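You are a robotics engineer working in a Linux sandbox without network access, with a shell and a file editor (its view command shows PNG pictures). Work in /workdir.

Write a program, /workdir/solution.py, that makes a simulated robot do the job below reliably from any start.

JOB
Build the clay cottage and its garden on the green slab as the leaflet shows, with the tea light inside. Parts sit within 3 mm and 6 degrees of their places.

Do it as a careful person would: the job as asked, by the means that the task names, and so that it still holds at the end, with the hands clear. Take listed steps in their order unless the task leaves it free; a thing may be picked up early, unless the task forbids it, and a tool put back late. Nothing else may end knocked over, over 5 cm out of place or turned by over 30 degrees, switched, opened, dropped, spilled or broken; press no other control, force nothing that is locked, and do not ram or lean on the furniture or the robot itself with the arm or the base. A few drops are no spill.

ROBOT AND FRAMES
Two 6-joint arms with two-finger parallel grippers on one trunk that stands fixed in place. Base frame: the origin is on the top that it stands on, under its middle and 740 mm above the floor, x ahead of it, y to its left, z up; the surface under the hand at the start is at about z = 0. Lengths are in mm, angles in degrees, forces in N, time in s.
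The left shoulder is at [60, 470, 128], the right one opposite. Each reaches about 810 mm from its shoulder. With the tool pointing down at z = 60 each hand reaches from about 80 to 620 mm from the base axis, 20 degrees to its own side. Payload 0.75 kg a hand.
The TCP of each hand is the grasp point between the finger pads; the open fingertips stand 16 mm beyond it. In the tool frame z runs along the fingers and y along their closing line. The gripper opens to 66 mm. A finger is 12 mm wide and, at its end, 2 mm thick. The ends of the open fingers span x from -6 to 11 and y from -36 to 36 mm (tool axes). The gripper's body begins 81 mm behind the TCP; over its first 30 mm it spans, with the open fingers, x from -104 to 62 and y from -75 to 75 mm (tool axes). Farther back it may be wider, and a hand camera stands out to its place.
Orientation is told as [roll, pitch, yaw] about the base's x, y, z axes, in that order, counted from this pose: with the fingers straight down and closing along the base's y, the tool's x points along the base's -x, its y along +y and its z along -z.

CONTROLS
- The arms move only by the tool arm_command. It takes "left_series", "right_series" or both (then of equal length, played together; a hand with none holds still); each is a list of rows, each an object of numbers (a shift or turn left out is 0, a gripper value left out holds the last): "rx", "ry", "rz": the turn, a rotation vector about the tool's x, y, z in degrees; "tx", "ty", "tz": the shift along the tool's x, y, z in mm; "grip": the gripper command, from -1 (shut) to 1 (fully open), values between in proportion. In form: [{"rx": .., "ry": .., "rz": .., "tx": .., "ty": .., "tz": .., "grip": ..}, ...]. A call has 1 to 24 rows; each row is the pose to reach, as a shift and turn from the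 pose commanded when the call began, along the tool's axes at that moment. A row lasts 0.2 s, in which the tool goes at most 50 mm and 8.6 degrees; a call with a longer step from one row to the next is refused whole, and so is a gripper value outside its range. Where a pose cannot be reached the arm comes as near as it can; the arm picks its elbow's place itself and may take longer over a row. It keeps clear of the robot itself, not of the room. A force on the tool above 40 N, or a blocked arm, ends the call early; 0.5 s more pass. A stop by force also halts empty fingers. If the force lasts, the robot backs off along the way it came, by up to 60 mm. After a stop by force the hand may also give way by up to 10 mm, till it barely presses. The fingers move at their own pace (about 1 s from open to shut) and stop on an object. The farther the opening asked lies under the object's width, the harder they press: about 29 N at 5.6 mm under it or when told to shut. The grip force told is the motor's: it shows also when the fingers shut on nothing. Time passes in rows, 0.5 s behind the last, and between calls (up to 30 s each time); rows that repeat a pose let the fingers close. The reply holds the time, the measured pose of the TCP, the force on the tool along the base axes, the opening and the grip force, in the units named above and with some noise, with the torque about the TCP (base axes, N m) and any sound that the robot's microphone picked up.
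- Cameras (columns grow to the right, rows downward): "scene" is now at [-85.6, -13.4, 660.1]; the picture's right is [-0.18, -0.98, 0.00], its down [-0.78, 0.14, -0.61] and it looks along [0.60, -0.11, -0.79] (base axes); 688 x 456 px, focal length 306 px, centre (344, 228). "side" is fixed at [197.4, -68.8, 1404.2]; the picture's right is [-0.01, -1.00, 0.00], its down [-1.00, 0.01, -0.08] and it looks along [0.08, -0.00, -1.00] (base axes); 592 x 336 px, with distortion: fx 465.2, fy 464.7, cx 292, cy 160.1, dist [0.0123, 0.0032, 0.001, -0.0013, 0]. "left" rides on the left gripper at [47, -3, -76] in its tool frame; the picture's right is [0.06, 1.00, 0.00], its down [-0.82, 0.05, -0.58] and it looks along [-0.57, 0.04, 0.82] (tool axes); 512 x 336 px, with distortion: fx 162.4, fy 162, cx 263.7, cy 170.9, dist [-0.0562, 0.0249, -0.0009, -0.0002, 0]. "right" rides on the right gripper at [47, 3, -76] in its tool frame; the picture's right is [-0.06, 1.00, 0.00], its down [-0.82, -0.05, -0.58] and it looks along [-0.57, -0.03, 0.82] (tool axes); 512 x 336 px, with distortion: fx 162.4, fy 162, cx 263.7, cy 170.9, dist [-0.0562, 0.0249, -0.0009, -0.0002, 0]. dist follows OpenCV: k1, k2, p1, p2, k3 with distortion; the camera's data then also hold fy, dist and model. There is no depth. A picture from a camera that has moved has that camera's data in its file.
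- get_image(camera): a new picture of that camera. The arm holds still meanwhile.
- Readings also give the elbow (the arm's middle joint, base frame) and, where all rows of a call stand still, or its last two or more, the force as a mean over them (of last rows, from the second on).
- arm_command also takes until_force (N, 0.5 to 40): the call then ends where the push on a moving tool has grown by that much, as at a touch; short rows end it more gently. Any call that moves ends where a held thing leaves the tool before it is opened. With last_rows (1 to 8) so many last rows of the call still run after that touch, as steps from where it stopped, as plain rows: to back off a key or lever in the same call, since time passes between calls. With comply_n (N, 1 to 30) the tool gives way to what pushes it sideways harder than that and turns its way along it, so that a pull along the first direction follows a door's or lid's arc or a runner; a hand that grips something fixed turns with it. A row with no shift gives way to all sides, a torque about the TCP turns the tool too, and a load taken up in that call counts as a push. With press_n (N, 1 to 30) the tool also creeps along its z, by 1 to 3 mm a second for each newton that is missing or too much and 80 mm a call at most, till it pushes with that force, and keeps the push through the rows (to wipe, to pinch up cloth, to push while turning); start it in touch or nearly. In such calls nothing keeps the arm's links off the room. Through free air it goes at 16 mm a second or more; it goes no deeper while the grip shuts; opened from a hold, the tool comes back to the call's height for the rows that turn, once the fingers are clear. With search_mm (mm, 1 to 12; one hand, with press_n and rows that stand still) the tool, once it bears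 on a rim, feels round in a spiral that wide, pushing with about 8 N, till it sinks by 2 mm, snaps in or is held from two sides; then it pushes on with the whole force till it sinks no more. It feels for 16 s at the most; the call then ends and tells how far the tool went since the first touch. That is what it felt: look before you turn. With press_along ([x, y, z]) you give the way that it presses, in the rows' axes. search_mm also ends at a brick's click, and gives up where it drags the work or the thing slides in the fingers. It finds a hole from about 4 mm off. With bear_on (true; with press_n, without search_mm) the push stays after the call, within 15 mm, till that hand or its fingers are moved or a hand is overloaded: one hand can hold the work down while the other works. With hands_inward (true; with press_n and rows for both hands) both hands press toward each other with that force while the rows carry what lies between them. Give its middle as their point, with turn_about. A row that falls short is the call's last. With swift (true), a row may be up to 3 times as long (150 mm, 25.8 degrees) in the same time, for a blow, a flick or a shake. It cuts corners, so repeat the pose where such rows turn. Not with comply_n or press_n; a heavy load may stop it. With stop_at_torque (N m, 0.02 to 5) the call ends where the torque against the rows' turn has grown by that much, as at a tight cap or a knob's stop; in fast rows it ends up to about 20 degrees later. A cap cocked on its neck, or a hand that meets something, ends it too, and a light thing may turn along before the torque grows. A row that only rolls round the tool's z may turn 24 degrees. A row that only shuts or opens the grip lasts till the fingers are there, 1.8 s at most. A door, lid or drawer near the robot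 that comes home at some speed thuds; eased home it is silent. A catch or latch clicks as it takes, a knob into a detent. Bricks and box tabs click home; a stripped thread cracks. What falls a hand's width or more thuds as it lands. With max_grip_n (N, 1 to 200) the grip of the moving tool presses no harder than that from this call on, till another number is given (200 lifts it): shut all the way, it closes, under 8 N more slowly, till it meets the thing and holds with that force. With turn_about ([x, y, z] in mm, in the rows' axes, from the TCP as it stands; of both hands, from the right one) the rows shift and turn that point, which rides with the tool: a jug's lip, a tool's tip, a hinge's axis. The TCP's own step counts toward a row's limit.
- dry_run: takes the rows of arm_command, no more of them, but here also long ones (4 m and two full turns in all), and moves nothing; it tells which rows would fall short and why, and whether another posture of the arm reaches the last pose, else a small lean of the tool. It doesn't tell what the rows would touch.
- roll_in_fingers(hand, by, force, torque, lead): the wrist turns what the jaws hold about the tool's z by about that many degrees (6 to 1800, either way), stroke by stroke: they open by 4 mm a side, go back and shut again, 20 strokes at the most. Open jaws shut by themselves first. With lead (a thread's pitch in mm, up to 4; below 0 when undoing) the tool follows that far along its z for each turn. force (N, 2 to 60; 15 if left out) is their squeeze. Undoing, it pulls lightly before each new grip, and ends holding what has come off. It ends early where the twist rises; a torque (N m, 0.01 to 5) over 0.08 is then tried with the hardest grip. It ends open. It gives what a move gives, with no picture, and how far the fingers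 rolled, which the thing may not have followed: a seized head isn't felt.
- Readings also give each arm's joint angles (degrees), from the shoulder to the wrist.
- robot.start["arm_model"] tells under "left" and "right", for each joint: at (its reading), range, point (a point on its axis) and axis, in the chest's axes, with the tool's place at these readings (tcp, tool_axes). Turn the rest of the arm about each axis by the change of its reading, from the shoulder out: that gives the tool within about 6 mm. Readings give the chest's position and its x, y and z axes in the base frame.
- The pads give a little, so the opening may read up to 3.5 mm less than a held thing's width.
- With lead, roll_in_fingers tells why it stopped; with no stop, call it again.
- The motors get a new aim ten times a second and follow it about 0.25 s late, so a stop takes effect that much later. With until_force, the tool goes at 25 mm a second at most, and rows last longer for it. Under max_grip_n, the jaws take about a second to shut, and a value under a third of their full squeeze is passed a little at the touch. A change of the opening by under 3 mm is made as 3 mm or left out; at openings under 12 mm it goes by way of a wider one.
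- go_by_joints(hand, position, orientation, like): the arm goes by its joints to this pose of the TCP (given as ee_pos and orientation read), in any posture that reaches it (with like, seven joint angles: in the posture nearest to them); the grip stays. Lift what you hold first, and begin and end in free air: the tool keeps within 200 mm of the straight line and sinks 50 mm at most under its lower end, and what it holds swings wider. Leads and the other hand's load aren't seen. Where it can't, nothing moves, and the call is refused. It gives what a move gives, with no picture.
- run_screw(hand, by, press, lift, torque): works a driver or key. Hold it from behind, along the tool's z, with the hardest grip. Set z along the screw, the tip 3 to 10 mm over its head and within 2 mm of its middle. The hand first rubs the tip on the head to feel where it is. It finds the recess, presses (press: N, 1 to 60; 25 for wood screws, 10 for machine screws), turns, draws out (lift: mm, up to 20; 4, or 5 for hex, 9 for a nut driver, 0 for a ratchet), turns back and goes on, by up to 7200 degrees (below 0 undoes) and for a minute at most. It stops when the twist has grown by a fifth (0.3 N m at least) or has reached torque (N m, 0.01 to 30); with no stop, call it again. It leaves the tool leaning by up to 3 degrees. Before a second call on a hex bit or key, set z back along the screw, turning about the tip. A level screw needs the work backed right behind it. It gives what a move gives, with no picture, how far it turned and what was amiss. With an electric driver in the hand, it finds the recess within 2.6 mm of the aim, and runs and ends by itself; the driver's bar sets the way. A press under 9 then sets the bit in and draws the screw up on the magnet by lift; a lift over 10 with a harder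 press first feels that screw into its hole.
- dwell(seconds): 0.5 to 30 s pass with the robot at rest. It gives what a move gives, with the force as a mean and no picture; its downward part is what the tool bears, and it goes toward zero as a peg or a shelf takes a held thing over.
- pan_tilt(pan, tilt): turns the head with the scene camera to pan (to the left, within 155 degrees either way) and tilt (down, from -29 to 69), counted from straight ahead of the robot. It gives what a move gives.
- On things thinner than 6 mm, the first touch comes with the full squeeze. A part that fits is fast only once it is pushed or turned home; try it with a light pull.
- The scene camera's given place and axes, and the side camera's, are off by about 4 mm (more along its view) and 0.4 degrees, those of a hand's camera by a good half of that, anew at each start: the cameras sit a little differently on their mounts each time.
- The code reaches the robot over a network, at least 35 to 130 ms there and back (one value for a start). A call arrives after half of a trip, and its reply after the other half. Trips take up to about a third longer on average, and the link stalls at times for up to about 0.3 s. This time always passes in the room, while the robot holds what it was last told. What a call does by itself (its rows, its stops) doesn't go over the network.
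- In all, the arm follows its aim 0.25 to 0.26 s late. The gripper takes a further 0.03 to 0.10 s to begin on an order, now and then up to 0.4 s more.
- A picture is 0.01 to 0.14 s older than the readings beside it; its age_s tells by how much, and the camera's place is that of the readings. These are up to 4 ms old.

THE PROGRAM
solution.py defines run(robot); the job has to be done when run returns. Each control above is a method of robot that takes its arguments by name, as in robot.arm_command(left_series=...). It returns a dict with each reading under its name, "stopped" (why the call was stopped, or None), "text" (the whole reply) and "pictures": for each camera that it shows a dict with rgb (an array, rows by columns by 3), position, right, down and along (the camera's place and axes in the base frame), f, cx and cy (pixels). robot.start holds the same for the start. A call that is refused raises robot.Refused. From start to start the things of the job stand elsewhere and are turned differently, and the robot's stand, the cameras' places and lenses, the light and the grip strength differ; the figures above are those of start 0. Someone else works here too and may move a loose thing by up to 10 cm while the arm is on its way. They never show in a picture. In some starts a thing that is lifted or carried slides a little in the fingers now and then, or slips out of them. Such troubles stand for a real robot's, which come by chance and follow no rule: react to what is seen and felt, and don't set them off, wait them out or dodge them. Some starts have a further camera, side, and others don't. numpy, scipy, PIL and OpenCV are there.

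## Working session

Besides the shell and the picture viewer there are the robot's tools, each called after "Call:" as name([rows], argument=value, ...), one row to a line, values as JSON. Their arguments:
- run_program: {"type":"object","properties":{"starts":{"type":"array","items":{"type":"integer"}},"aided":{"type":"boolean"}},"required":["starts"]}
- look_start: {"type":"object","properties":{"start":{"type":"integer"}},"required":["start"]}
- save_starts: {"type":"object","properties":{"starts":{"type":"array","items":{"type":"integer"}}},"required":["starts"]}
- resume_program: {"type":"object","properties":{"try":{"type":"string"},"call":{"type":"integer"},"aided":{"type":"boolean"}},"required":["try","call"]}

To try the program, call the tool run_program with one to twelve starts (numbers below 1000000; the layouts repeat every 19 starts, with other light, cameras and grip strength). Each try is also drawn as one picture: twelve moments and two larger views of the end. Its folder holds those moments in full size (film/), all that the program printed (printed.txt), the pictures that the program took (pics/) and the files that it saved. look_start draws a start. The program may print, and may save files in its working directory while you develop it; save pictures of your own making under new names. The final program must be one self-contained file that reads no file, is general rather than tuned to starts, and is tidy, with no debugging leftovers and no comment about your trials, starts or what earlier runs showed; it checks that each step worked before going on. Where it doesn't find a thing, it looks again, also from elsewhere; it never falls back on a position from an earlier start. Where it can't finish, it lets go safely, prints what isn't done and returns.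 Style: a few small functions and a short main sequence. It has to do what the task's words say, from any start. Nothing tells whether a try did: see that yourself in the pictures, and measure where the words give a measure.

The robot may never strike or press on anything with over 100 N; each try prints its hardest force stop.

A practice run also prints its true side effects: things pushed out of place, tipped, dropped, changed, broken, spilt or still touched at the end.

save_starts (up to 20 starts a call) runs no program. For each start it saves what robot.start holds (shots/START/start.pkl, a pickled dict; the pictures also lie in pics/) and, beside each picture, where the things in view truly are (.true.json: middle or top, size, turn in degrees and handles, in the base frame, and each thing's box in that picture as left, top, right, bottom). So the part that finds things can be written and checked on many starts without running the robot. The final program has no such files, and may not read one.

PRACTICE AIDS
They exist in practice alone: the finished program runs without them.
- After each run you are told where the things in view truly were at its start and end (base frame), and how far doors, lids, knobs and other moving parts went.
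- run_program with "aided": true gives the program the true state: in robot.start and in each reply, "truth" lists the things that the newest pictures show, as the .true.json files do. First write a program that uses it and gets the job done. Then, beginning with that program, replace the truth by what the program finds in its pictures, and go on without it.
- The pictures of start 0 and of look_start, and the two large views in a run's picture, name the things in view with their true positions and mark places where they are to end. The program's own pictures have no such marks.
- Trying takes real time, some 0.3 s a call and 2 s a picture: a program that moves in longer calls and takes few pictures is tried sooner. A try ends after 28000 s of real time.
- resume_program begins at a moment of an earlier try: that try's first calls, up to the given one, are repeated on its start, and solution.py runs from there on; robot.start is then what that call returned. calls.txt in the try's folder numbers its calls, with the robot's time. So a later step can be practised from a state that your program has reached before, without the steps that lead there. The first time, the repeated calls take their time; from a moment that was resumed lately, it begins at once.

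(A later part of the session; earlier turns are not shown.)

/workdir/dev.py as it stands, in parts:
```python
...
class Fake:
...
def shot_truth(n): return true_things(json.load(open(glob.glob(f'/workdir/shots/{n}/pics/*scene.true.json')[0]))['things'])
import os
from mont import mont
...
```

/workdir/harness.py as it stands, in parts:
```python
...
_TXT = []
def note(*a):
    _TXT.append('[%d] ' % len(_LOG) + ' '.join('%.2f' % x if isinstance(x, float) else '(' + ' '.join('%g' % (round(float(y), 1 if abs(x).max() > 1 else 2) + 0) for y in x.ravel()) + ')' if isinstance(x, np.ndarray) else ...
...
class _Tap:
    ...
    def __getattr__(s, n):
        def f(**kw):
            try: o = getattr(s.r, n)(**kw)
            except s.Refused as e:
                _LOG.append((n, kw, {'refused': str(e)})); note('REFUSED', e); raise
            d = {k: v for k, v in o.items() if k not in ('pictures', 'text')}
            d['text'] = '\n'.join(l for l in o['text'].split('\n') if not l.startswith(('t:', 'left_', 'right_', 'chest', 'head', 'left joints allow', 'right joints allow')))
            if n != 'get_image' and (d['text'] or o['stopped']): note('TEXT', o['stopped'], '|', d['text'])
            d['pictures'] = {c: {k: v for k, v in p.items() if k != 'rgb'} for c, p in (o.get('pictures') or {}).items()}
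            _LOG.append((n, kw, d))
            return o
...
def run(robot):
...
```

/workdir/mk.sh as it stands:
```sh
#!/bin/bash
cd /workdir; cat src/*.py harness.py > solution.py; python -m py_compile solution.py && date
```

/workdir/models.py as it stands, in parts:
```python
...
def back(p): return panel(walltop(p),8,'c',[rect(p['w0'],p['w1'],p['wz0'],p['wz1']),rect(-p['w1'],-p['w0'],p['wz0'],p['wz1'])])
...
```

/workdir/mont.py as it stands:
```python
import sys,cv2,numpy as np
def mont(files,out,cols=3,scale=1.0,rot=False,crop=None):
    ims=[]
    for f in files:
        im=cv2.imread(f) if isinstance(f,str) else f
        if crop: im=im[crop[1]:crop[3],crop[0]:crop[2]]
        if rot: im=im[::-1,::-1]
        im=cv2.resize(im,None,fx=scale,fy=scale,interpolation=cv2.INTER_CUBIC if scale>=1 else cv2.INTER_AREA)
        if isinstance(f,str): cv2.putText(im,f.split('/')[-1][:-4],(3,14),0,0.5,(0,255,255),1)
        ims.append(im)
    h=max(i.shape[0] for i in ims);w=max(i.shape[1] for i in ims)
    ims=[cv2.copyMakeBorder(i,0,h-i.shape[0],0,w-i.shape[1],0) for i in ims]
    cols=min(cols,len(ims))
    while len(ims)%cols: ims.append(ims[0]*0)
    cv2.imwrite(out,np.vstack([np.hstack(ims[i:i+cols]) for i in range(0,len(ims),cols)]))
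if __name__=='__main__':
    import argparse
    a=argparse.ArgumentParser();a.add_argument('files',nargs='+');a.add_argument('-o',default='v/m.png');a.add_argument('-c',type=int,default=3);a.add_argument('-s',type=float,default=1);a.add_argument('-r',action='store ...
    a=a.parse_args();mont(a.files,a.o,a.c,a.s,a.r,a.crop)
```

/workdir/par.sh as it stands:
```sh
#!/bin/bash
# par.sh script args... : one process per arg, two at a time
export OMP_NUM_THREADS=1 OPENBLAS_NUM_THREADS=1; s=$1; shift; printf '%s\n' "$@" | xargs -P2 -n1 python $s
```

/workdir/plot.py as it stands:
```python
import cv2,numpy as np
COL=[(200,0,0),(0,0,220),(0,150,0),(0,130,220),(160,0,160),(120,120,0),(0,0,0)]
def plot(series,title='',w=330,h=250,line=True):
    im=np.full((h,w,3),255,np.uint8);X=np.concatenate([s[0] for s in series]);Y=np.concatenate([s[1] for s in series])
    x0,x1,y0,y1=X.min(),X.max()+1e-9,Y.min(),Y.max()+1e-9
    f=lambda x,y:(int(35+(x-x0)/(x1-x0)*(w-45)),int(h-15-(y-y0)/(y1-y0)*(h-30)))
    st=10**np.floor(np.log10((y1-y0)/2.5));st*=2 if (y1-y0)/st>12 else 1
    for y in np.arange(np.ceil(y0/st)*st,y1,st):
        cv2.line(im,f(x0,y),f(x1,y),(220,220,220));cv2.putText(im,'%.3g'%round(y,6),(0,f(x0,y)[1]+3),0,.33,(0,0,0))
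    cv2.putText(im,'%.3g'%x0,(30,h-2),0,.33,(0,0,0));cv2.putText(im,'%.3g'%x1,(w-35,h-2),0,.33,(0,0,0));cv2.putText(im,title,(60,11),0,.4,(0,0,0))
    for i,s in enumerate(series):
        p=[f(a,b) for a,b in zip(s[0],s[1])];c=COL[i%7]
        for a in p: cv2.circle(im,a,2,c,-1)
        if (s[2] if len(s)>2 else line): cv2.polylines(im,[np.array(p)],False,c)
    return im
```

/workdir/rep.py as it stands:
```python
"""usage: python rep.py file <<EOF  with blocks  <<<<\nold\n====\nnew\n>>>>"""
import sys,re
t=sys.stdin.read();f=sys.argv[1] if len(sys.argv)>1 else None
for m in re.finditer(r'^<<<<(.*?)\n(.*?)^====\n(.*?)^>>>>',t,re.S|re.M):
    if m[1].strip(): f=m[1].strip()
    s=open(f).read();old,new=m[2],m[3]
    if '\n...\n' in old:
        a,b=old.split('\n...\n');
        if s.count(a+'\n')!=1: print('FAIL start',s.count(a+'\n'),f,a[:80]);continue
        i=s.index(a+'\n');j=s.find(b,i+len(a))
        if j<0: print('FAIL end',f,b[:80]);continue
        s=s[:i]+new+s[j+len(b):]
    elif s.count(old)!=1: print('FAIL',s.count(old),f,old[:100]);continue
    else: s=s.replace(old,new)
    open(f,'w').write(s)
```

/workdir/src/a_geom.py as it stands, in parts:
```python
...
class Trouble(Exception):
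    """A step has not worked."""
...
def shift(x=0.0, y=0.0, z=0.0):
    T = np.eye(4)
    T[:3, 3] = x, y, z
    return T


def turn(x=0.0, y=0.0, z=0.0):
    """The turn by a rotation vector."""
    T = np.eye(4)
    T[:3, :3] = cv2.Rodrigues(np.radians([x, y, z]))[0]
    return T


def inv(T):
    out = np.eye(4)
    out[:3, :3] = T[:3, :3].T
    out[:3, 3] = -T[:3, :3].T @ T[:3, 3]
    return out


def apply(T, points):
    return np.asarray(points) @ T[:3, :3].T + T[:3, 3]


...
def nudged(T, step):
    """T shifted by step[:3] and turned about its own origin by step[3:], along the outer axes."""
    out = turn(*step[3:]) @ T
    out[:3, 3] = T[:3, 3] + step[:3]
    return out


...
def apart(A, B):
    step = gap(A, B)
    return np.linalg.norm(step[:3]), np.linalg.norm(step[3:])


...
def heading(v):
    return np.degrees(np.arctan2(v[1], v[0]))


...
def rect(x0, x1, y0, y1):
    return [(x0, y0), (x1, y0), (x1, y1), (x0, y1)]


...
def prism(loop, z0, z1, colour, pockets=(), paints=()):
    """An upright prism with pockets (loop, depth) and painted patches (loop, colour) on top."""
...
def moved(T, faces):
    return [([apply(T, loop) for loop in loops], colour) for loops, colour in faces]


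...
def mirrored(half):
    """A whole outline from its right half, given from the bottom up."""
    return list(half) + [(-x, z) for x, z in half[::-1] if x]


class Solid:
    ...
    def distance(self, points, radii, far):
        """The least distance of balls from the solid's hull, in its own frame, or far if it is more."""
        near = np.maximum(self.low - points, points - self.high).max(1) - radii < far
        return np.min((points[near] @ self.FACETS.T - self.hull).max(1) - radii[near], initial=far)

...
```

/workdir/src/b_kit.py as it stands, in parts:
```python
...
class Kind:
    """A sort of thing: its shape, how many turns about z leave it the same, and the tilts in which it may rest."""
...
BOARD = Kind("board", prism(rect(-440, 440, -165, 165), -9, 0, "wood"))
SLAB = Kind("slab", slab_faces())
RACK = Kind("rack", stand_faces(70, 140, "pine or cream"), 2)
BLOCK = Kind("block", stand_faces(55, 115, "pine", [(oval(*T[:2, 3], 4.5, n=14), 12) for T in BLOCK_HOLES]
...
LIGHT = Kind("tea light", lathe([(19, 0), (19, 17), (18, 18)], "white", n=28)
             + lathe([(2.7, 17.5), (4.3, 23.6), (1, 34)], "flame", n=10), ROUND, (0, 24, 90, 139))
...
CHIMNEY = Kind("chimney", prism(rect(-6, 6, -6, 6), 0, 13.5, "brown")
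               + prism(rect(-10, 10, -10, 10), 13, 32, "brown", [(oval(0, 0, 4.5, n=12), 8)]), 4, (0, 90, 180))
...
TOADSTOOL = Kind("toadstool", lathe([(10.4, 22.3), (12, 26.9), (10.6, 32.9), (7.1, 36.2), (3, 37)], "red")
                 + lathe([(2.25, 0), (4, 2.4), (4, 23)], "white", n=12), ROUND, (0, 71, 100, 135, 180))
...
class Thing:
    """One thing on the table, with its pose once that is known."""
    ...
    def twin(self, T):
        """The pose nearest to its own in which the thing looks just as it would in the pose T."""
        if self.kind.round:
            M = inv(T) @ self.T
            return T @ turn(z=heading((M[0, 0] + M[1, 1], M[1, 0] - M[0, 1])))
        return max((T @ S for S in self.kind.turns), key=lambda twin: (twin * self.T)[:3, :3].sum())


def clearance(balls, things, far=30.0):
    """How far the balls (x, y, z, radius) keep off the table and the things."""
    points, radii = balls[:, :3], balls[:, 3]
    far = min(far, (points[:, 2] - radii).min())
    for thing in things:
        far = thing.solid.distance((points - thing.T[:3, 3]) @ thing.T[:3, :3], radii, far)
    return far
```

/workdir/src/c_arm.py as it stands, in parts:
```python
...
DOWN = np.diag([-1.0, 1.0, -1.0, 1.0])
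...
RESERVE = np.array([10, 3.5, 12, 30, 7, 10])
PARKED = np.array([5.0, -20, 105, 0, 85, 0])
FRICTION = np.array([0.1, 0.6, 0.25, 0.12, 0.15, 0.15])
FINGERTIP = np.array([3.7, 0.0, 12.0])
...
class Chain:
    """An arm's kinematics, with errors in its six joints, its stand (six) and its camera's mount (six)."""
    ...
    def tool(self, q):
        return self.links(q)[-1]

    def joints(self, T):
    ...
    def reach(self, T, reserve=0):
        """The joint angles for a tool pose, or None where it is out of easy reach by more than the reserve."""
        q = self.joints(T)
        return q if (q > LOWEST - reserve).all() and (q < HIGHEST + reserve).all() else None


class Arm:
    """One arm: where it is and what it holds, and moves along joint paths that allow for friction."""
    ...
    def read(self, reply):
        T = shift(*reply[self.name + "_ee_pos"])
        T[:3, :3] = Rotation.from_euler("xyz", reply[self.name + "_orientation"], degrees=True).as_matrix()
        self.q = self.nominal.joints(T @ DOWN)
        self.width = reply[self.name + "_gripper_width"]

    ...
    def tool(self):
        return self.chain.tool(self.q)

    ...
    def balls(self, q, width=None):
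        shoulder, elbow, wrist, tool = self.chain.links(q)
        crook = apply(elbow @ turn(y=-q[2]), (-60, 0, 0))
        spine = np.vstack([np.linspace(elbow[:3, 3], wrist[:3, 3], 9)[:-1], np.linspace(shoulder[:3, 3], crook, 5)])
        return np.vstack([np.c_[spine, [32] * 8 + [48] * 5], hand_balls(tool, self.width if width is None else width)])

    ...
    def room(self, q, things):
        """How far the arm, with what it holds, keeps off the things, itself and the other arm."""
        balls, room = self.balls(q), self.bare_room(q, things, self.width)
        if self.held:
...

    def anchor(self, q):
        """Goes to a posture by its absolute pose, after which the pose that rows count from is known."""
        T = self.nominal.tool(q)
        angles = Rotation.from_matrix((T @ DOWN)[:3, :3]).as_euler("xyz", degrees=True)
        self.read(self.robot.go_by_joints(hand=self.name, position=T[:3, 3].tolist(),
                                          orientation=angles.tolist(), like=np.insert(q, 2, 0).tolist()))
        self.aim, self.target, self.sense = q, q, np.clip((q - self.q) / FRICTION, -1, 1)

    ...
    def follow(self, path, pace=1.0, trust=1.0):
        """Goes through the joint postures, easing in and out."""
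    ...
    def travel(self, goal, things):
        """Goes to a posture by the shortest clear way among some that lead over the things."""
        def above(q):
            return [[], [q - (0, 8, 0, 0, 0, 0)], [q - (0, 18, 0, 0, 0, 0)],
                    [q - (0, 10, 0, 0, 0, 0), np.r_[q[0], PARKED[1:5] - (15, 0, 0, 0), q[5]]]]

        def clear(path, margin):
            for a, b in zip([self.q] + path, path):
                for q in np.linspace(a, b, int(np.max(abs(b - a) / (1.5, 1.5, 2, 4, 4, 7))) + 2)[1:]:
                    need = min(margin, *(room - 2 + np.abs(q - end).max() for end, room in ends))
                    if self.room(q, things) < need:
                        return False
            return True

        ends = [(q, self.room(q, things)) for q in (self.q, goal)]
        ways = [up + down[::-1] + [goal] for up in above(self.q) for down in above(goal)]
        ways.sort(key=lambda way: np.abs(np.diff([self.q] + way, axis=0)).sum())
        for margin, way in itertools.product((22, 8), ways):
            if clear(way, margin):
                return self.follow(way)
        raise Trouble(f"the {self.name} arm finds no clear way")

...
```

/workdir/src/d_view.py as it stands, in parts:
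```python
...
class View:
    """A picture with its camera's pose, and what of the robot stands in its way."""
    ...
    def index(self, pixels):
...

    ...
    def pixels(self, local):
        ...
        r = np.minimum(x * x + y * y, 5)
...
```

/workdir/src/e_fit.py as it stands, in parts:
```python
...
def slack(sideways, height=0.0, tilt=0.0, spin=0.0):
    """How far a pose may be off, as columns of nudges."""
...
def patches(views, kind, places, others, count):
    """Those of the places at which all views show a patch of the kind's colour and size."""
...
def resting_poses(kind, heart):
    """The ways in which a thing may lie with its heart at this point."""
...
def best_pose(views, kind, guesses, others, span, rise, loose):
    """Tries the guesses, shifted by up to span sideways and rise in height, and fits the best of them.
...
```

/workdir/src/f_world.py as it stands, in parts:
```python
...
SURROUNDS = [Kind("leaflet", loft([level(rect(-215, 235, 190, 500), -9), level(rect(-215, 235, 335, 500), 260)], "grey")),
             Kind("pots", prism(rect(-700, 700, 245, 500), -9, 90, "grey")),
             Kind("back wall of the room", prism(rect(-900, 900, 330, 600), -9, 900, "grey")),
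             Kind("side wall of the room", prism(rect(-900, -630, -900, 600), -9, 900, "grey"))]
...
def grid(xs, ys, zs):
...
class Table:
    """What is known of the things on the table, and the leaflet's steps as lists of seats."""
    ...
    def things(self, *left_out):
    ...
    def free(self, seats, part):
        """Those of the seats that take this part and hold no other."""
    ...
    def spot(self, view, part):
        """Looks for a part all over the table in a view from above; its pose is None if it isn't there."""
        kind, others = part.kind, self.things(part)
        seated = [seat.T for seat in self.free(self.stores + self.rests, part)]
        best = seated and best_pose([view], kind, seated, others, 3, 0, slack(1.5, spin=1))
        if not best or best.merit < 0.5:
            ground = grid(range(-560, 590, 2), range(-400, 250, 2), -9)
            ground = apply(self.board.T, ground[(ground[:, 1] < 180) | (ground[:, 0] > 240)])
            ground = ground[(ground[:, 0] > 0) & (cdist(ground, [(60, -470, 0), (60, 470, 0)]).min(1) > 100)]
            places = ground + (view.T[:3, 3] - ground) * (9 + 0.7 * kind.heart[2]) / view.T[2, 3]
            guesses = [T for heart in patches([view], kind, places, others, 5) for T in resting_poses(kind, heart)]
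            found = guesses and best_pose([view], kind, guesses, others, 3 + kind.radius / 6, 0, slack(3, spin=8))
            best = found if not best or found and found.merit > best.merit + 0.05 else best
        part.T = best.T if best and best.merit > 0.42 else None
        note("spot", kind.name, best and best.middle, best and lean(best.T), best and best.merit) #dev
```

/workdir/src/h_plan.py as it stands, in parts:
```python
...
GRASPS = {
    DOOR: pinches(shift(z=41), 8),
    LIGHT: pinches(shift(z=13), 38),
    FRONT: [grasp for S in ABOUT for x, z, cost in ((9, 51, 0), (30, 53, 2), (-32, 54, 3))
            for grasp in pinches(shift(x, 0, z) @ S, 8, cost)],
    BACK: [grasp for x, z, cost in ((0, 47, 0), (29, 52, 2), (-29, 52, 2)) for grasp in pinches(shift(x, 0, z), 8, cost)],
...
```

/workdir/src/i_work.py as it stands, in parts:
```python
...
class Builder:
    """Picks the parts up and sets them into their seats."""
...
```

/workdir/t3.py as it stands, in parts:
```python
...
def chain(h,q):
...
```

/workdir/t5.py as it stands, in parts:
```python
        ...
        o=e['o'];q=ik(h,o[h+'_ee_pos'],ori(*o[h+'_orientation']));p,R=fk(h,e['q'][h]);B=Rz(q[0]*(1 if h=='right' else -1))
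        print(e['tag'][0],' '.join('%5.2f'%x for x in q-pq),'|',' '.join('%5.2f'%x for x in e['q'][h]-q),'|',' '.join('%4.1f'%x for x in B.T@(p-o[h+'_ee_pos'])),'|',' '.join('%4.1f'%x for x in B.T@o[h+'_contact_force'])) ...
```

Call:
run_program(starts=[1,5], aided=true)

```text
start 1: the program ran to its end; ended at 10 s after 6 calls; force stops 0; side effects: none; picture: runs/011_start1/film.png
truly, at the start (base frame, mm): green clay garden slab middle [361.0, 0.0, 19.0], turned -90.0 degrees; battery tea light middle [111.0, -113.0, 17.0], turned 173.0 degrees; cottage back wall middle [476.0, 230.0, 46.0], turned -90.0 degrees; cottage doorway wall middle [421.0, 230.0, 46.0], turned -90.0 degrees; blue clay door middle [256.0, 230.0, 42.0], turned -90.0 degrees; cottage gable wall middle [366.0, 230.0, 57.0], turned -90.0 degrees; cottage gable wall middle [311.0, 230.0, 57.0], turned -90.0 degrees; red clay roof middle [456.0, -210.0, 41.0], turned -90.0 degrees; square clay chimney middle [498.0, -341.0, 25.0], turned 131.0 degrees; clay tree trunk middle [446.0, -385.0, 44.0], turned -90.0 degrees; clay tree crown middle [341.0, -200.0, 30.0], turned -90.0 degrees; white clay fence middle [381.0, -355.0, 36.0], turned -90.0 degrees; red clay toadstool middle [231.0, -189.0, 27.0], turned 133.0 degrees; red clay toadstool middle [183.0, -382.0, 18.0], turned 33.0 degrees; red clay toadstool middle [194.0, -287.0, 18.0], turned 105.0 degrees; cottage ware board middle [371.0, 0.0, 5.0], turned -90.0 degrees
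truly, at the end (base frame, mm): green clay garden slab middle [361.0, 0.0, 19.0], turned -90.0 degrees; battery tea light middle [111.0, -113.0, 17.0], turned 173.0 degrees; cottage back wall middle [476.0, 230.0, 46.0], turned -90.0 degrees; cottage doorway wall middle [421.0, 230.0, 46.0], turned -90.0 degrees; blue clay door middle [256.0, 230.0, 42.0], turned -90.0 degrees; cottage gable wall middle [366.0, 230.0, 57.0], turned -90.0 degrees; cottage gable wall middle [311.0, 230.0, 57.0], turned -90.0 degrees; red clay roof middle [456.0, -210.0, 41.0], turned -90.0 degrees; square clay chimney middle [498.0, -341.0, 25.0], turned 131.0 degrees; clay tree trunk middle [446.0, -385.0, 44.0], turned -90.0 degrees; clay tree crown middle [341.0, -200.0, 30.0], turned -90.0 degrees; white clay fence middle [381.0, -355.0, 36.0], turned -90.0 degrees; red clay toadstool middle [231.0, -189.0, 27.0], turned 133.0 degrees; red clay toadstool middle [183.0, -382.0, 18.0], turned 33.0 degrees; red clay toadstool middle [194.0, -287.0, 18.0], turned 105.0 degrees; garden pieces block middle [361.0, -355.0, 18.0], turned -90.0 degrees
 ~~~~^^^^^^^^^^^^^
  File "solution.py", line 1501, in run
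    builder.lookout.survey()
    ~~~~~~~~~~~~~~~~~~~~~~^^
  File "solution.py", line 1092, in survey
    self.calibrate(arm, stand)
    ~~~~~~~~~~~~~~^^^^^^^^^^^^
  File "solution.py", line 1063, in calibrate
    raise Trouble(f"the {arm.name} camera doesn't make out the slab")
<run_path>.Trouble: the left camera doesn't make out the slab

start 5: the program ran to its end; ended at 10 s after 6 calls; force stops 0; side effects: none; picture: runs/011_start5/film.png
truly, at the start (base frame, mm): green clay garden slab middle [311.0, -50.0, 19.0], turned -90.0 degrees; battery tea light middle [70.0, -131.0, 17.0], turned 130.0 degrees; cottage back wall middle [426.0, 180.0, 46.0], turned -90.0 degrees; cottage doorway wall middle [371.0, 180.0, 46.0], turned -90.0 degrees; blue clay door middle [206.0, 180.0, 42.0], turned -90.0 degrees; cottage gable wall middle [316.0, 180.0, 57.0], turned -90.0 degrees; cottage gable wall middle [261.0, 180.0, 57.0], turned -90.0 degrees; red clay roof middle [406.0, -260.0, 41.0], turned -90.0 degrees; square clay chimney middle [471.0, -388.0, 25.0], turned 56.0 degrees; clay tree trunk middle [396.0, -435.0, 44.0], turned -90.0 degrees; clay tree crown middle [291.0, -250.0, 30.0], turned -90.0 degrees; white clay fence middle [331.0, -405.0, 36.0], turned -90.0 degrees; red clay toadstool middle [148.0, -244.0, 18.0], turned -2.0 degrees; red clay toadstool middle [215.0, -212.0, 27.0], turned 65.0 degrees; red clay toadstool middle [147.0, -342.0, 18.0], turned -105.0 degrees; cottage ware board middle [321.0, -50.0, 5.0], turned -90.0 degrees
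truly, at the end (base frame, mm): green clay garden slab middle [311.0, -50.0, 19.0], turned -90.0 degrees; battery tea light middle [70.0, -131.0, 17.0], turned 130.0 degrees; cottage back wall middle [426.0, 180.0, 46.0], turned -90.0 degrees; cottage doorway wall middle [371.0, 180.0, 46.0], turned -90.0 degrees; blue clay door middle [206.0, 180.0, 42.0], turned -90.0 degrees; cottage gable wall middle [316.0, 180.0, 57.0], turned -90.0 degrees; cottage gable wall middle [261.0, 180.0, 57.0], turned -90.0 degrees; red clay roof middle [406.0, -260.0, 41.0], turned -90.0 degrees; square clay chimney middle [471.0, -388.0, 25.0], turned 56.0 degrees; clay tree trunk middle [396.0, -435.0, 44.0], turned -90.0 degrees; clay tree crown middle [291.0, -250.0, 30.0], turned -90.0 degrees; white clay fence middle [331.0, -405.0, 36.0], turned -90.0 degrees; red clay toadstool middle [148.0, -244.0, 18.0], turned -2.0 degrees; red clay toadstool middle [215.0, -212.0, 27.0], turned 65.0 degrees; red clay toadstool middle [147.0, -342.0, 18.0], turned -105.0 degrees; garden pieces block middle [311.0, -405.0, 18.0], turned -90.0 degrees
 ~~~~^^^^^^^^^^^^^
  File "solution.py", line 1501, in run
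    builder.lookout.survey()
    ~~~~~~~~~~~~~~~~~~~~~~^^
  File "solution.py", line 1092, in survey
    self.calibrate(arm, stand)
    ~~~~~~~~~~~~~~^^^^^^^^^^^^
  File "solution.py", line 1063, in calibrate
    raise Trouble(f"the {arm.name} camera doesn't make out the slab")
<run_path>.Trouble: the left camera doesn't make out the slab
```

```bash
cd /workdir && python rep.py <<'E'
<<<< src/f_world.py
UNSURVEYED = Kind("whatever lies about", prism(rect(-100, 700, -700, 700), 0, 70, "grey"))
====
UNSURVEYED = Kind("whatever lies about", moved(turn(z=-90), prism(mirrored([(250, 0), (650, 250), (650, 700)]), 0, 70, "grey")))
>>>>
E
cat > mock.py <<'E'
"""offline stand-in for the robot: python mock.py layout[:first[:last]]"""
import glob,sys,os,json,pickle,time
for _f in sorted(glob.glob('/workdir/src/*.py'))+['/workdir/harness.py']: exec(compile(open(_f).read(),_f,'exec'))
_d=open('/workdir/dev.py').read();exec(_d[_d.index('NAMES='):_d.index('import os')])
RGB={'lawn':(120,175,85),'leaf':(45,105,50),'blue':(50,95,160),'red':(175,65,50),'brown':(95,62,40),'white':(235,232,228),'cream':(225,212,185),'pine':(240,205,150),'pine or cream':(240,205,150),'flame':(240,180,80),'wood':(160,128,88)}
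class Mock:
    class Refused(Exception): pass
    def __init__(s,n):
        s.rng=np.random.default_rng(n);s.start=Fake(n).start;s.A={h:Arm(s,h) for h in('left','right')};s.th=shot_truth(n);s.head=(-8,57)
        for k,c,x in((CHIMNEY,1,(530,-330,9)),(LIGHT,1,(150,-100,0)),(TOADSTOOL,3,(170,-300,0))):
            if sum(t.kind is k for t in s.th)<c: s.th.append(Thing(k,shift(*x)));s.th[-1].tilt=0
        for u in s.th:
            if u.tilt>10: u.T=shift(*u.middle)@turn(z=heading(u.T[:,0]))@turn(x=u.tilt)@shift(*-u.solid.middle)
        for a in s.A.values(): a.chain=Chain(a.chain.side,s.rng.normal(size=18)*np.repeat([.6,2,1,.1,2,.2],3));a.cmd=a.nominal.tool(a.q);a.off=np.zeros(6)
        s.W=Table()
        for t in s.W.stands+s.W.parts[5:7]: t.true=[u for u in s.th if u.kind is t.kind][0]
    def seats(s):
        for t in s.W.stands+s.W.parts[5:7]: t.T=t.true.T
        return sum(s.W.steps,[])+s.W.rests
    def reply(s):
        o=dict(stopped=None,text='',pictures={})
        for h,a in s.A.items():
            T=a.nominal.tool(a.q);o[h+'_ee_pos']=T[:3,3].round(1).tolist();o[h+'_orientation']=Rotation.from_matrix((T@DOWN)[:3,:3]).as_euler('xyz',degrees=True).round(1).tolist();o[h+'_gripper_width']=a.width;o[h+'_contact_force']=[0,0,0]
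        return o
    def put(s,a,T):
        a.q=a.nominal.joints(T)
        if a.held:
            for seat in s.seats():
                if seat.kind is a.held.kind:
                    d=(a.tool@a.hold)[:3,3]-seat.T[:3,3];r=np.hypot(*d[:2]);was=a.held.T[2,3]-seat.T[2,3];floor=seat.gates[-1] if r>1 and was>seat.gates[-1]-.5 else 0
                    if r<8 and d[2]<floor and was>floor-3: a.q=a.chain.joints(shift(z=floor-d[2])@a.tool)
            a.held.T=a.tool@a.hold
        for t in s.th:
            if t is not a.held and clearance(a.balls(a.q),[t])<-1.5: note('MOCK HIT',a.name,t.kind.name,float(clearance(a.balls(a.q),[t])))
    def arm_command(s,left_series=None,right_series=None,**kw):
        a=s.A['left' if left_series else 'right'];rows=left_series or right_series;T0=a.cmd;assert len(rows)<=24
        if 'tx' in rows[0]: a.off=s.rng.normal(size=6)*[.5,.5,.5,.1,.1,.1]+[0,0,-4,0,0,0]
        for r in rows:
            T=T0@nudged(np.eye(4),np.array([r.get(k,0.) for k in('tx','ty','tz','rx','ry','rz')]));d,an=apart(a.cmd,T)
            assert d<=50 and an<=8.6,(d,an);a.cmd=T;s.put(a,nudged(T,a.off))
            if 'grip' in r:
                w=33*(r['grip']+1)
                if w<1 and not a.held:
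                    tip=apply(a.tool,FINGERTIP);t=min((t for t in s.th if t.kind in GRASPS),key=lambda t:clearance(np.r_[tip,0][None],[t],99)+np.linalg.norm(t.middle-tip)/100)
                    if t.solid.distance(apply(inv(t.T),tip)[None],np.zeros(1),9)<1:
                        g,S=min(itertools.product(GRASPS[t.kind],t.kind.turns),key=lambda x:sum(apart(t.T@x[1]@x[0].T,a.tool)));a.held=t;a.hold=inv(a.tool)@t.T;a.hold=shift(y=-(a.hold@S@g.T)[1,3])@a.hold;a.w0=g.width-1.5
                if a.held and w>a.w0+2:
                    t=a.held;a.held=None
                    for seat in s.seats():
                        if seat.kind is t.kind and apart(seat.T,t.T)[0]<4: t.T=t.twin(seat.T)
                a.width=a.w0 if a.held else w
        return s.reply()
    def go_by_joints(s,hand,position,orientation,like):
        a=s.A[hand];a.cmd=a.nominal.tool(np.delete(like,2));s.put(a,a.cmd);return s.reply()
    def dwell(s,seconds): return s.reply()
    def pan_tilt(s,pan,tilt): s.head=pan,tilt;return s.reply()
    def get_image(s,camera):
        p=dict(s.start['pictures'][camera])
        if camera=='scene': T=shift(*p['position'])@turn(z=s.head[0]-90)@turn(x=-90-s.head[1]);true=nudged(T,np.array([3,-2,3,.3,-.2,.3]))
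        else: a=s.A[camera];T=a.nominal.tool(a.q)@a.mount;true=a.tool@a.lens
        p.update(position=T[:3,3].round(1),right=T[:3,0],down=T[:3,1],along=T[:3,2]);p['rgb']=s.render(p,true,camera);return dict(stopped=None,text='',pictures={camera:p})
    RAYS={}
    def render(s,p,T,cam,k=2):
        v=View(p,T);w,h=v.size*k
        if cam not in s.RAYS:
            u=(np.stack(np.meshgrid(range(w),range(h)),-1).reshape(-1,1,2)+.5)/k-.5;K=np.array([[v.focal[0],0,v.centre[0]],[0,v.focal[1],v.centre[1]],[0,0,1]])
            s.RAYS[cam]=np.dstack([cv2.undistortPointsIter(u,K,v.distortion,None,None,(1,30,0)).reshape(h,w,2),np.ones((h,w))]).astype(np.float32)
        R=s.RAYS[cam];im=np.zeros((h,w,3),np.float32)+np.float32(RGB['wood']);Z=np.full((h,w),1e9,np.float32)
        for t in s.th:
            if t.kind is BOARD: continue
            M=inv(T)@t.T
            for (loops,c),n in zip(t.kind.faces,t.solid.normals):
                nl=M[:3,:3]@n;d=nl@apply(M,loops[0][0])
                if d>=0: continue
                P=[apply(M,np.vstack([np.linspace(a,b,int(np.linalg.norm(b-a)/10)+1,endpoint=False) for a,b in zip(l,np.roll(l,-1,0))]) if np.ptp(l,axis=0).max()>15 else l) for l in loops]
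                P=[(v.pixels(l[l[:,2]>15])+.5)*k-.5 for l in P if (l[:,2]>15).sum()>2]
                if not P: continue
                lo=np.maximum(P[0].min(0).astype(int)-1,0);hi=np.minimum(P[0].max(0).astype(int)+2,(w,h))
                if (hi<=lo).any(): continue
                m=np.zeros((hi-lo)[::-1]*3,np.uint8);cv2.fillPoly(m,[(((l-lo)*3+1)*16).round().astype(np.int32) for l in P],1,8,4);sl=np.s_[lo[1]:hi[1],lo[0]:hi[0]]
                z=d/np.minimum(R[sl]@nl.astype(np.float32),-1e-6);ok=(m[1::3,1::3]>0)&(z<Z[sl]);Z[sl][ok]=z[ok];im[sl][ok]=np.array(RGB[c])*(.72+.3*(t.T[:3,:3]@n)@[-.35,.25,.9])
        im=cv2.GaussianBlur(cv2.resize(im,None,fx=1/k,fy=1/k,interpolation=cv2.INTER_AREA),(0,0),.6)
        return (im+s.rng.normal(size=im.shape)*1.5).clip(0,255).astype(np.uint8)
if __name__=='__main__':
    n=int(sys.argv[1]);os.makedirs(f'/workdir/mock/{n}',exist_ok=True);os.chdir(f'/workdir/mock/{n}');m=Mock(n);run(m)
    print(n,_TXT[-1],'unfilled:',[seat.kind.name for seat in m.seats()[:14] if not any(t.kind is seat.kind and apart(t.T,seat.T)[0]<2 for t in m.th)],'hits',sum('MOCK HIT' in l for l in _TXT))
E
time OMP_NUM_THREADS=1 python mock.py 1; head -c 5000 mock/1/notes.txt
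```

```text
^
  File "/workdir/src/i_work.py", line 174, in run
    builder.lookout.survey()
    ~~~~~~~~~~~~~~~~~~~~~~^^
  File "/workdir/src/g_look.py", line 95, in survey
    self.calibrate(arm, stand)
    ~~~~~~~~~~~~~~^^^^^^^^^^^^
  File "/workdir/src/g_look.py", line 66, in calibrate
    raise Trouble(f"the {arm.name} camera doesn't make out the slab")
Trouble: the left camera doesn't make out the slab

1 [6] real 12.70 cpu 12.70 unfilled: ['door', 'tea light', 'doorway wall', 'back wall', 'gable', 'gable', 'roof', 'chimney', 'trunk', 'crown', 'fence', 'toadstool', 'toadstool', 'toadstool'] hits 0
[6] stand slab (352.9 -3.6 29) 0.76
[6] stand rack (363.2 223.9 27) 0.63
[6] stand block (352.5 -357.3 27) 0.88
[6] cal left ()
[6] cal left ()
[6] cal left ()
[6] Traceback (most recent call last):
  File "/workdir/harness.py", line 33, in run
    try: _run(_Tap(robot))
         ~~~~^^^^^^^^^^^^^
  File "/workdir/src/i_work.py", line 174, in run
    builder.lookout.survey()
    ~~~~~~~~~~~~~~~~~~~~~~^^
  File "/workdir/src/g_look.py", line 95, in survey
    self.calibrate(arm, stand)
    ~~~~~~~~~~~~~~^^^^^^^^^^^^
  File "/workdir/src/g_look.py", line 66, in calibrate
    raise Trouble(f"the {arm.name} camera doesn't make out the slab")
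Trouble: the left camera doesn't make out the slab

[6] real 12.70 cpu 12.70
real	0m13.308s
user	0m13.079s
sys	0m0.220s
```

```bash
cd /workdir && sed -i 's/mirrored(\[(250, 0), (650, 250), (650, 700)\])/mirrored([(190, 0), (650, 230), (650, 700)])/' src/f_world.py; python - <<'E'
from dev import *
B=Builder(Fake(1));a=B.arms[0];a.other.q=PARKED
print(a.room(PARKED,[Thing(UNSURVEYED,np.eye(4))]),a.room(PARKED,[]),a.room(PARKED,[Thing(k,shift(371,0,9)@turn(z=-90)) for k in SURROUNDS]))
E
time OMP_NUM_THREADS=1 python mock.py 1; head -c 6000 mock/1/notes.txt
```

```text
30.0 30.0 30.0
Trying again: the right camera gets no view of the door.
Trying again: the right camera gets no view of the back wall.
Trying again: the right camera gets no view of the back wall.
Trying again: the right camera gets no view of the back wall.
k (most recent call last):
  File "/workdir/harness.py", line 33, in run
    try: _run(_Tap(robot))
         ~~~~^^^^^^^^^^^^^
  File "/workdir/src/i_work.py", line 178, in run
    builder.fill(seat)
    ~~~~~~~~~~~~^^^^^^
  File "/workdir/src/i_work.py", line 167, in fill
    raise Trouble(f"the {seat.kind.name} could not be put in its place")
Trouble: the back wall could not be put in its place

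1 [263] real 89.37 cpu 89.42 unfilled: ['doorway wall', 'back wall', 'gable', 'gable', 'roof', 'chimney', 'trunk', 'crown', 'fence', 'toadstool', 'toadstool', 'toadstool'] hits 0
[6] stand slab (352.9 -3.6 29) 0.76
[6] stand rack (363.2 223.9 27) 0.63
[6] stand block (352.5 -357.3 27) 0.88
[32] cal left (0.78 0.79 0.82 0.82 0.85 0.8 0.74)
[44] cal (0.2 0.5 0.2 -2.6 1.8 0.9 -8.3 -2.9 0.4 0.1 0 0 -1.4 -0.3 -0.9 0.1 0 0) (0.1 0.11 0.08 0.02 0.02 0.01) (363.1 226.3 27) #0
[69] cal right (0.86 0.85 0.78 0.73 0.81 0.81 0.79)
[80] cal (-0.4 -0.2 0 -0.6 2.6 2.1 -10.8 -5.4 -0.1 0 0 -0.1 4.3 -2.4 -0.8 0.4 0.1 0) (0.09 0.11 0.09 0.02 0.03 0.01) (352.7 -358.5 27) #1
[83] spot back wall (468.2 225.5 46) 0.00 0.64
[83] spot doorway wall (413.1 225.5 46) 0.00 0.59
[83] spot gable (358.2 225.8 57.5) 0.00 0.51
[83] spot gable (303.1 226 57.5) 0.00 0.50
[83] spot door (247.7 225.8 42.2) 0.00 0.70
[83] spot roof (456.7 -216.5 31.4) 0.00 0.74
[83] spot trunk (436.4 -387.9 44) 0.00 0.71
[83] spot fence (372.8 -358.7 36) 0.00 0.48
[83] spot crown (275.8 -93.9 23.7) 90.00 0.30
[83] spot tea light (100.7 -115.3 23.3) 0.00 0.82
[83] spot chimney (492.5 -347.2 20.2) 90.00 0.63
[83] spot toadstool (168.4 -378 37.6) 135.00 0.72
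[83] spot toadstool (178.2 -285.9 37.6) 135.00 0.71
[83] spot toadstool (220.1 -190.1 37.6) 135.00 0.71 #2
[84] refresh sl77 ra95 bl91 ba64 do58 ga50 ga50 do70 ro73 tr71 fe47 te81 ch63 to71 to70 to70
[84] spot crown (278.9 88 23.7) 90.00 0.27 #3
[84] ==== FILL tea light
[91] locate tea light (102.8 -116.7 17.1) 0.17 0.85 from (100.7 -115.3 23.3) #4
[91] route right 15 (0 0 13) seat
[96] recheck (0.9 -0.2 1.2 -0.1 -0.2 0) 0.90 #5
[99] at grasp (0.76 0.31 0.51 0.11 0.05 0.13)
[100] shut 36.50 (0.76 0.31 0.51 0.11 0.05 0.13)
[111] gauge slip (-0.5 0.1 1.5 -0.2 -0.3 0) merit 0.85 off (-1.6 -1.4 10.2 -0.1 0.7 0) corr (-0.04 -0.09 0.03 0.01 -0.11 -0.03) doubt (0.1 0.1 0.1 0.1 0.2 1) #6
[117] over gate 6 (-1.6 -1.5 6)
[119] gauge slip (0.03 0.04 -0.06 -0.06 0 0.01) merit 0.85 off (-1.6 -1.5 6 0 1 0) corr (0.01 -0.01 -0.09 0.01 -0.03 0.01) doubt (0.1 0.1 0.1 0.2 0.2 1) #7
[120] peck (-1.1 -0.5 5.9)
[122] gauge slip (-0.02 -0.04 0.02 0.03 -0.02 -0.01) merit 0.85 off (-1.2 -0.5 6 -0.1 0.6 0) corr (-0.06 -0.02 -0.07 0.03 -0.09 0) doubt (0.1 0.1 0.1 0.2 0.2 1) #8
[123] wiggle (1.8 0 2.1)
[125] gauge slip (0 0.01 0 -0.02 -0.01 -0.14) merit 0.81 off (1.8 0 2.3 -0.1 -0.4 0) corr (-0.02 -0.04 0.01 0.01 -0.07 -0.01) doubt (0.1 0.1 0.1 0.2 0.2 1.1) #9
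[126] down (-2.2 -0.3 0)
[128] gauge slip (-0.06 0.03 0.01 -0.06 -0.11 0.09) merit 0.82 off (-2.1 -0.2 0 0.3 0.7 0) corr (0.01 -0.03 0 0 -0.07 -0.01) doubt (0.1 0.1 0.1 0.2 0.2 1.1) #10
[132] inspect 0.83 (0.05 0.11 0.01 0.04 -0.14 0) #11
[140] refresh sl80 ra94 bl91 ba64 do58 ga49 ga50 do70 ro73 tr71 fe47 te77 ch62 to71 to70 to70
[140] spot crown (276 -93.6 23.7) 90.00 0.30 #12
[140] ==== FILL door
[147] locate door (248.1 226.5 41.9) 0.08 0.81 from (247.7 225.8 42.2) #13
[147] route left 15 (0 0 41) seat
[152] recheck (-0.08 0.19 0.34 -0.01 0.06 0) 0.93 #14
[155] at grasp (0.18 0.56 0.05 0.13 -0.02 -0.2)
[156] shut 6.50 (0.18 0.56 0.05 0.13 -0.02 -0.2)
[163] TROUBLE the right camera gets no view of the door
[167] ==== FILL door
[167] route left 15 (0 0 41) seat
[177] gauge slip (-0.17 0.27 0.32 -0.21 -0.09 -0.18) merit 0.83 off (1.6 -0.4 37.9 0.9 -1 0.1) corr (-0.09 0.02 0.01 0.03 -0.08 0.04) doubt (0.1 0.12 0.09 0.17 0.16 0.27) #15
[186] over gate 14 (-0.4 1.2 11.7)
[188] gauge slip (-0.07 -0.05 0.02 0.11 0.04 0.13) merit 0.91 off (-0.2 1.2 11.7 -0.4 0.3 -0.1) corr (-0.04 -0.04 0.02 0 -0.16 0.02) doubt (0.15 0.15 0.14 0.23 0.23 0.43) #16
[189] peck (-1.4 -2 4)
[191] gauge slip (0.01 0.05 0.01 -0.12 -0.15 -0.05) merit 0.88 off (-1.4 -1.9 4.1 -0.5 0.3 -0.1) corr (0.05 -0.06 0 0.01 -0.02 0.03) doubt (0.17 0.17 0.16 0.24 0.25 0.47) #17
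[196] over gate 4 (-0.3 -0.5 12.9)
[198] gauge slip (0.05 -0.11 0.01 0.16 0.16 0.36) merit 0.91 off (-0.4 -0.7 12.9 0.3 -0.5 -0.3) corr (-0.04 0.01 0.01 0.01 -0.01 0) doubt (0.14 0.14 0.14 0.22 0.22 0.4) #18
[199] peck (-0.84 0.25 -0.02)
[201] gauge slip (-0.02 0.05 0.06 -0.05 0.01 -0.3) merit 0.88 off (-0.73 0.26 -0.08 -0.29 0.51 0.51) corr (-0.02 -0.02 0.01 -0.02 -0.15 0.01) doubt (0.18 0.26 0.16 0.32 0.26 0.53) #19
[202] down (-1.6 -0.5 0)
[204] gauge slip (0.04 -0.02 -0.01 -0.02 0 0.15) merit 0.88 off (-1.5 -0.5 0 -0.5 0.6 -0.2) corr (0.02 -0.05 0.05 -0.02 -0.01 0.01) doubt (0.18 0.26 0.16 0.32 0.25 0.52) #20
[208] inspect 0.89 (0.04 0.08 0.11 0.18 0 0.06) #21
[215] refresh sl80 ra94 bl91 ba64 do58 ga48 ga50 do72 ro73 tr71 fe47 te75 ch62 to72 to70 to70
[215] spot crown (275.9 -93.6 23.7) 90.00 0.29 #22
[215] ==== FILL back wall
[222] locate back wall (468.1 226.3 45.9) 0.08 0.71 from (468.2 225.5 46) #23
[222] route left 15 (0 0 47) seat
[228] recheck (-0.01 -0.13 0.13 -0.07 0.01 0.01) 0.84 #24
[235] at grasp (3.4 -2 8.4 1.1 0.5 -0.3)
[236] shut 6.50 (3.4 -2 8.4 1.1 0.5 -0.3)
[243] TROUBLE the right camera gets no view of the back wall
[247] ==== FILL back wall
[247] route left 15 (-1 0 38) seat
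[253] TROUBLE the right camera gets no view of the back wall
[257] ==== FILL back wall
[257] route left 15 (-1 0 38) seat
[263] TROUBLE the right camera gets no view of the back wall
[263] Traceback (most recent call last):
  File "/workdir/harness.py", line 33, in run
    try: _run(_Tap(robot))
         ~~~~^^^^^^^^^^^^^
  File "/workdir/src/i_work.py", line 178, in run
    builder.fill(seat)
    ~~~~~~~~~~~~^^^^^^
  File "/workdir/src/i_work.py", line 167, in fill
    raise Trouble(f"the {seat.kind.name} could not be put in its place")
Trouble: the back wall could not be put in its place

[263] real 89.37 cpu 89.42
real	1m29.838s
user	1m29.401s
sys	0m0.484s
```

```bash
cd /workdir && python rep.py <<'E'
<<<< mock.py
        a.q=a.nominal.joints(T)
====
        q=a.nominal.joints(T);a.q=np.clip(a.q,q-FRICTION*1.1,q+FRICTION*1.1)
>>>>
<<<< src/f_world.py
    def spot(self, view, part):
...
            found = guesses and best_pose([view], kind, guesses, others, 3 + kind.radius / 6, 0, slack(3, spin=8))
====
    def grounded(self, kind, T, eye):
        """A pose moved along the line of sight till the thing rests on a stand, the board or the table."""
        ray, low = apply(T, kind.heart) - eye, apply(T, kind.solid.corners)[:, 2].min()
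        for ground in self.stands + [self.board]:
            moved_pose = shift(*ray * (ground.T[2, 3] - low) / ray[2]) @ T
            if (abs(apply(inv(ground.T) @ moved_pose, kind.heart)) < ground.solid.high)[:2].all():
                return moved_pose
        return shift(*ray * -low / ray[2]) @ T

    def spot(self, view, part):
        """Looks for a part all over the table in a view from above; its pose is None if it isn't there."""
        kind, others, eye = part.kind, self.things(part), view.T[:3, 3]
        seated = [seat.T for seat in self.free(self.stores + self.rests, part)]
        best = seated and best_pose([view], kind, seated, others, 3, 0, slack(1.5, spin=1))
        if not best or best.merit < 0.5:
            ground = grid(range(-560, 590, 2), range(-400, 250, 2), -9)
            ground = apply(self.board.T, ground[(ground[:, 1] < 180) | (ground[:, 0] > 240)])
            ground = ground[(ground[:, 0] > 0) & (cdist(ground, [(60, -470, 0), (60, 470, 0)]).min(1) > 100)]
            places = ground + (eye - ground) * (9 + 0.7 * kind.heart[2]) / eye[2]
            guesses = [self.grounded(kind, T, eye) for heart in patches([view], kind, places, others, 5)
                       for T in resting_poses(kind, heart)]
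            found = guesses and best_pose([view], kind, guesses, others, 3 + kind.radius / 6, 0, slack(3, spin=8))
>>>>
<<<< src/c_arm.py
    def travel(self, goal, things):
...
        raise Trouble(f"the {self.name} arm finds no clear way")
====
    def travel(self, goal, things):
        """Goes to a posture by the shortest clear way among some that lead over the things or round the other arm."""
        def detours(q):
            raised = [q - (0, rise, 0, 0, 0, 0) for rise in (8, 18)]
            folded = [np.r_[yaw, PARKED[1:5] - (15, 0, 0, 0), q[5]] for yaw in (q[0], min(q[0], 25))]
            backed = self.chain.reach(self.chain.tool(q) @ shift(z=-60), RESERVE)
            firsts = [[], raised[:1], raised[1:]] + [[backed]] * (backed is not None)
            return [first + second for first in firsts for second in ([], folded[:1], folded[1:])]

        @functools.cache
        def clear(a, b, margin):
            steps = np.linspace(a, b, int(np.max(abs(np.subtract(b, a)) / (1.5, 1.5, 2, 4, 4, 7))) + 2)[1:]
            return all(self.room(q, things) >= min(margin, *(room - 2 + np.abs(q - end).max() for end, room in ends))
                       for first in range(4) for q in steps[first::4])

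        ends = [(q, self.room(q, things)) for q in (self.q, goal)]
        ways = [[self.q] + out + back[::-1] + [goal] for out in detours(self.q) for back in detours(goal)]
        ways.sort(key=lambda way: np.linalg.norm(np.diff(way, axis=0) / (1, 1, 1, 2, 2, 2), axis=1).sum())
        for margin, way in itertools.product((22, 8), ways):
            if all(clear(tuple(a), tuple(b), margin) for a, b in zip(way, way[1:])):
                return self.follow(way[1:])
        note("no way", self.q, goal, ends[0][1], ends[1][1]) #dev
        raise Trouble(f"the {self.name} arm finds no clear way")
>>>>
E
sed -i "s/'leaf':(45,105,50)/'leaf':(58,100,58)/" mock.py; time ./par.sh mock.py 1 6; grep -h -E "no way|TROUBLE|HIT|route" mock/[16]/notes.txt | head -70
```

```text
Trying again: no grasp brings the crown to its place.
Trying again: no grasp brings the crown to its place.
Trying again: no grasp brings the crown to its place.
1 [894] real 257.23 cpu 255.06 unfilled: ['crown'] hits 20
Trying again: no grasp brings the crown to its place.
Trying again: no grasp brings the crown to its place.
Trying again: no grasp brings the crown to its place.
6 [897] real 261.92 cpu 260.08 unfilled: ['crown'] hits 15
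[91] route right 15 (0 0 13) seat
[149] route left 15 (0 0 41) seat
[213] route left 15 (0 0 47) seat
[268] route left 15 (9 0 51) seat
[334] route left 30 (0 0 66) seat
[414] route left 15 (0 0 66) seat
[476] route right 30 (0 0 53) seat
[482] MOCK HIT right roof -3.17
[482] MOCK HIT right roof -3.17
[483] MOCK HIT right roof -4.36
[483] MOCK HIT right roof -4.92
[483] MOCK HIT right roof -4.92
[484] MOCK HIT right roof -4.10
[484] MOCK HIT right roof -4.29
[484] MOCK HIT right roof -4.29
[485] MOCK HIT right roof -4.56
[485] MOCK HIT right roof -3.40
[485] MOCK HIT right roof -3.40
[486] MOCK HIT right roof -3.59
[486] MOCK HIT right roof -3.21
[486] MOCK HIT right roof -3.21
[487] MOCK HIT right roof -3.80
[487] MOCK HIT right roof -4.26
[487] MOCK HIT right roof -4.26
[488] MOCK HIT right roof -4.26
[517] MOCK HIT right roof -9.33
[517] MOCK HIT right roof -4.26
[534] route right 15 (0 0 22) seat
[592] route right 15 (0 0 37) seat
[644] TROUBLE no grasp brings the crown to its place
[655] TROUBLE no grasp brings the crown to its place
[666] TROUBLE no grasp brings the crown to its place
[677] route right 15 (0 0 30) seat
[736] route right 30 (0 0 26) seat
[797] route right 15 (0 0 26) seat
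[851] route right 15 (0 0 26) seat
[91] route left 15 (0 0 41) seat
[158] route right 0 (0 0 13) seat
[211] route left 15 (0 0 47) seat
[270] route left 15 (9 0 51) seat
[343] route left 40 (0 0 66) seat
[407] route left 15 (0 0 66) seat
[466] route right 15 (0 0 53) seat
[471] MOCK HIT right roof -2.51
[471] MOCK HIT right roof -4.75
[471] MOCK HIT right roof -4.75
[472] MOCK HIT right roof -4.07
[472] MOCK HIT right roof -4.24
[472] MOCK HIT right roof -4.24
[473] MOCK HIT right roof -4.24
[473] MOCK HIT right roof -4.05
[473] MOCK HIT right roof -4.05
[474] MOCK HIT right roof -4.03
[474] MOCK HIT right roof -3.91
[474] MOCK HIT right roof -3.91
[475] MOCK HIT right roof -3.91
[502] MOCK HIT right roof -8.28
[502] MOCK HIT right roof -3.42
[519] route right 30 (0 0 22) seat
[579] route right 30 (0 0 37) seat
[633] TROUBLE no grasp brings the crown to its place
[644] TROUBLE no grasp brings the crown to its place
[655] TROUBLE no grasp brings the crown to its place
[666] route right 40 (-14 0 30) > left 50 (-14 0 30) seat
[743] route left 15 (0 0 26) seat
[794] route left 30 (0 0 26) seat
[851] route right 30 (0 0 26) seat
real	4m22.541s
user	8m35.331s
sys	0m1.086s
```

```bash
cd /workdir && grep -h "crown" mock/1/notes.txt | head -5; ./mk.sh
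```

```text
[83] spot crown (328.8 -202 30) 180.00 0.81
[637] ==== FILL crown
[644] locate crown (332.5 -203.6 24.8) 173.27 0.71 from (328.8 -202 30) #91
[644] TROUBLE no grasp brings the crown to its place
[648] spot crown (328.7 -201.9 30) 180.00 0.81 #92
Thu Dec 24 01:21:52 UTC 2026
```

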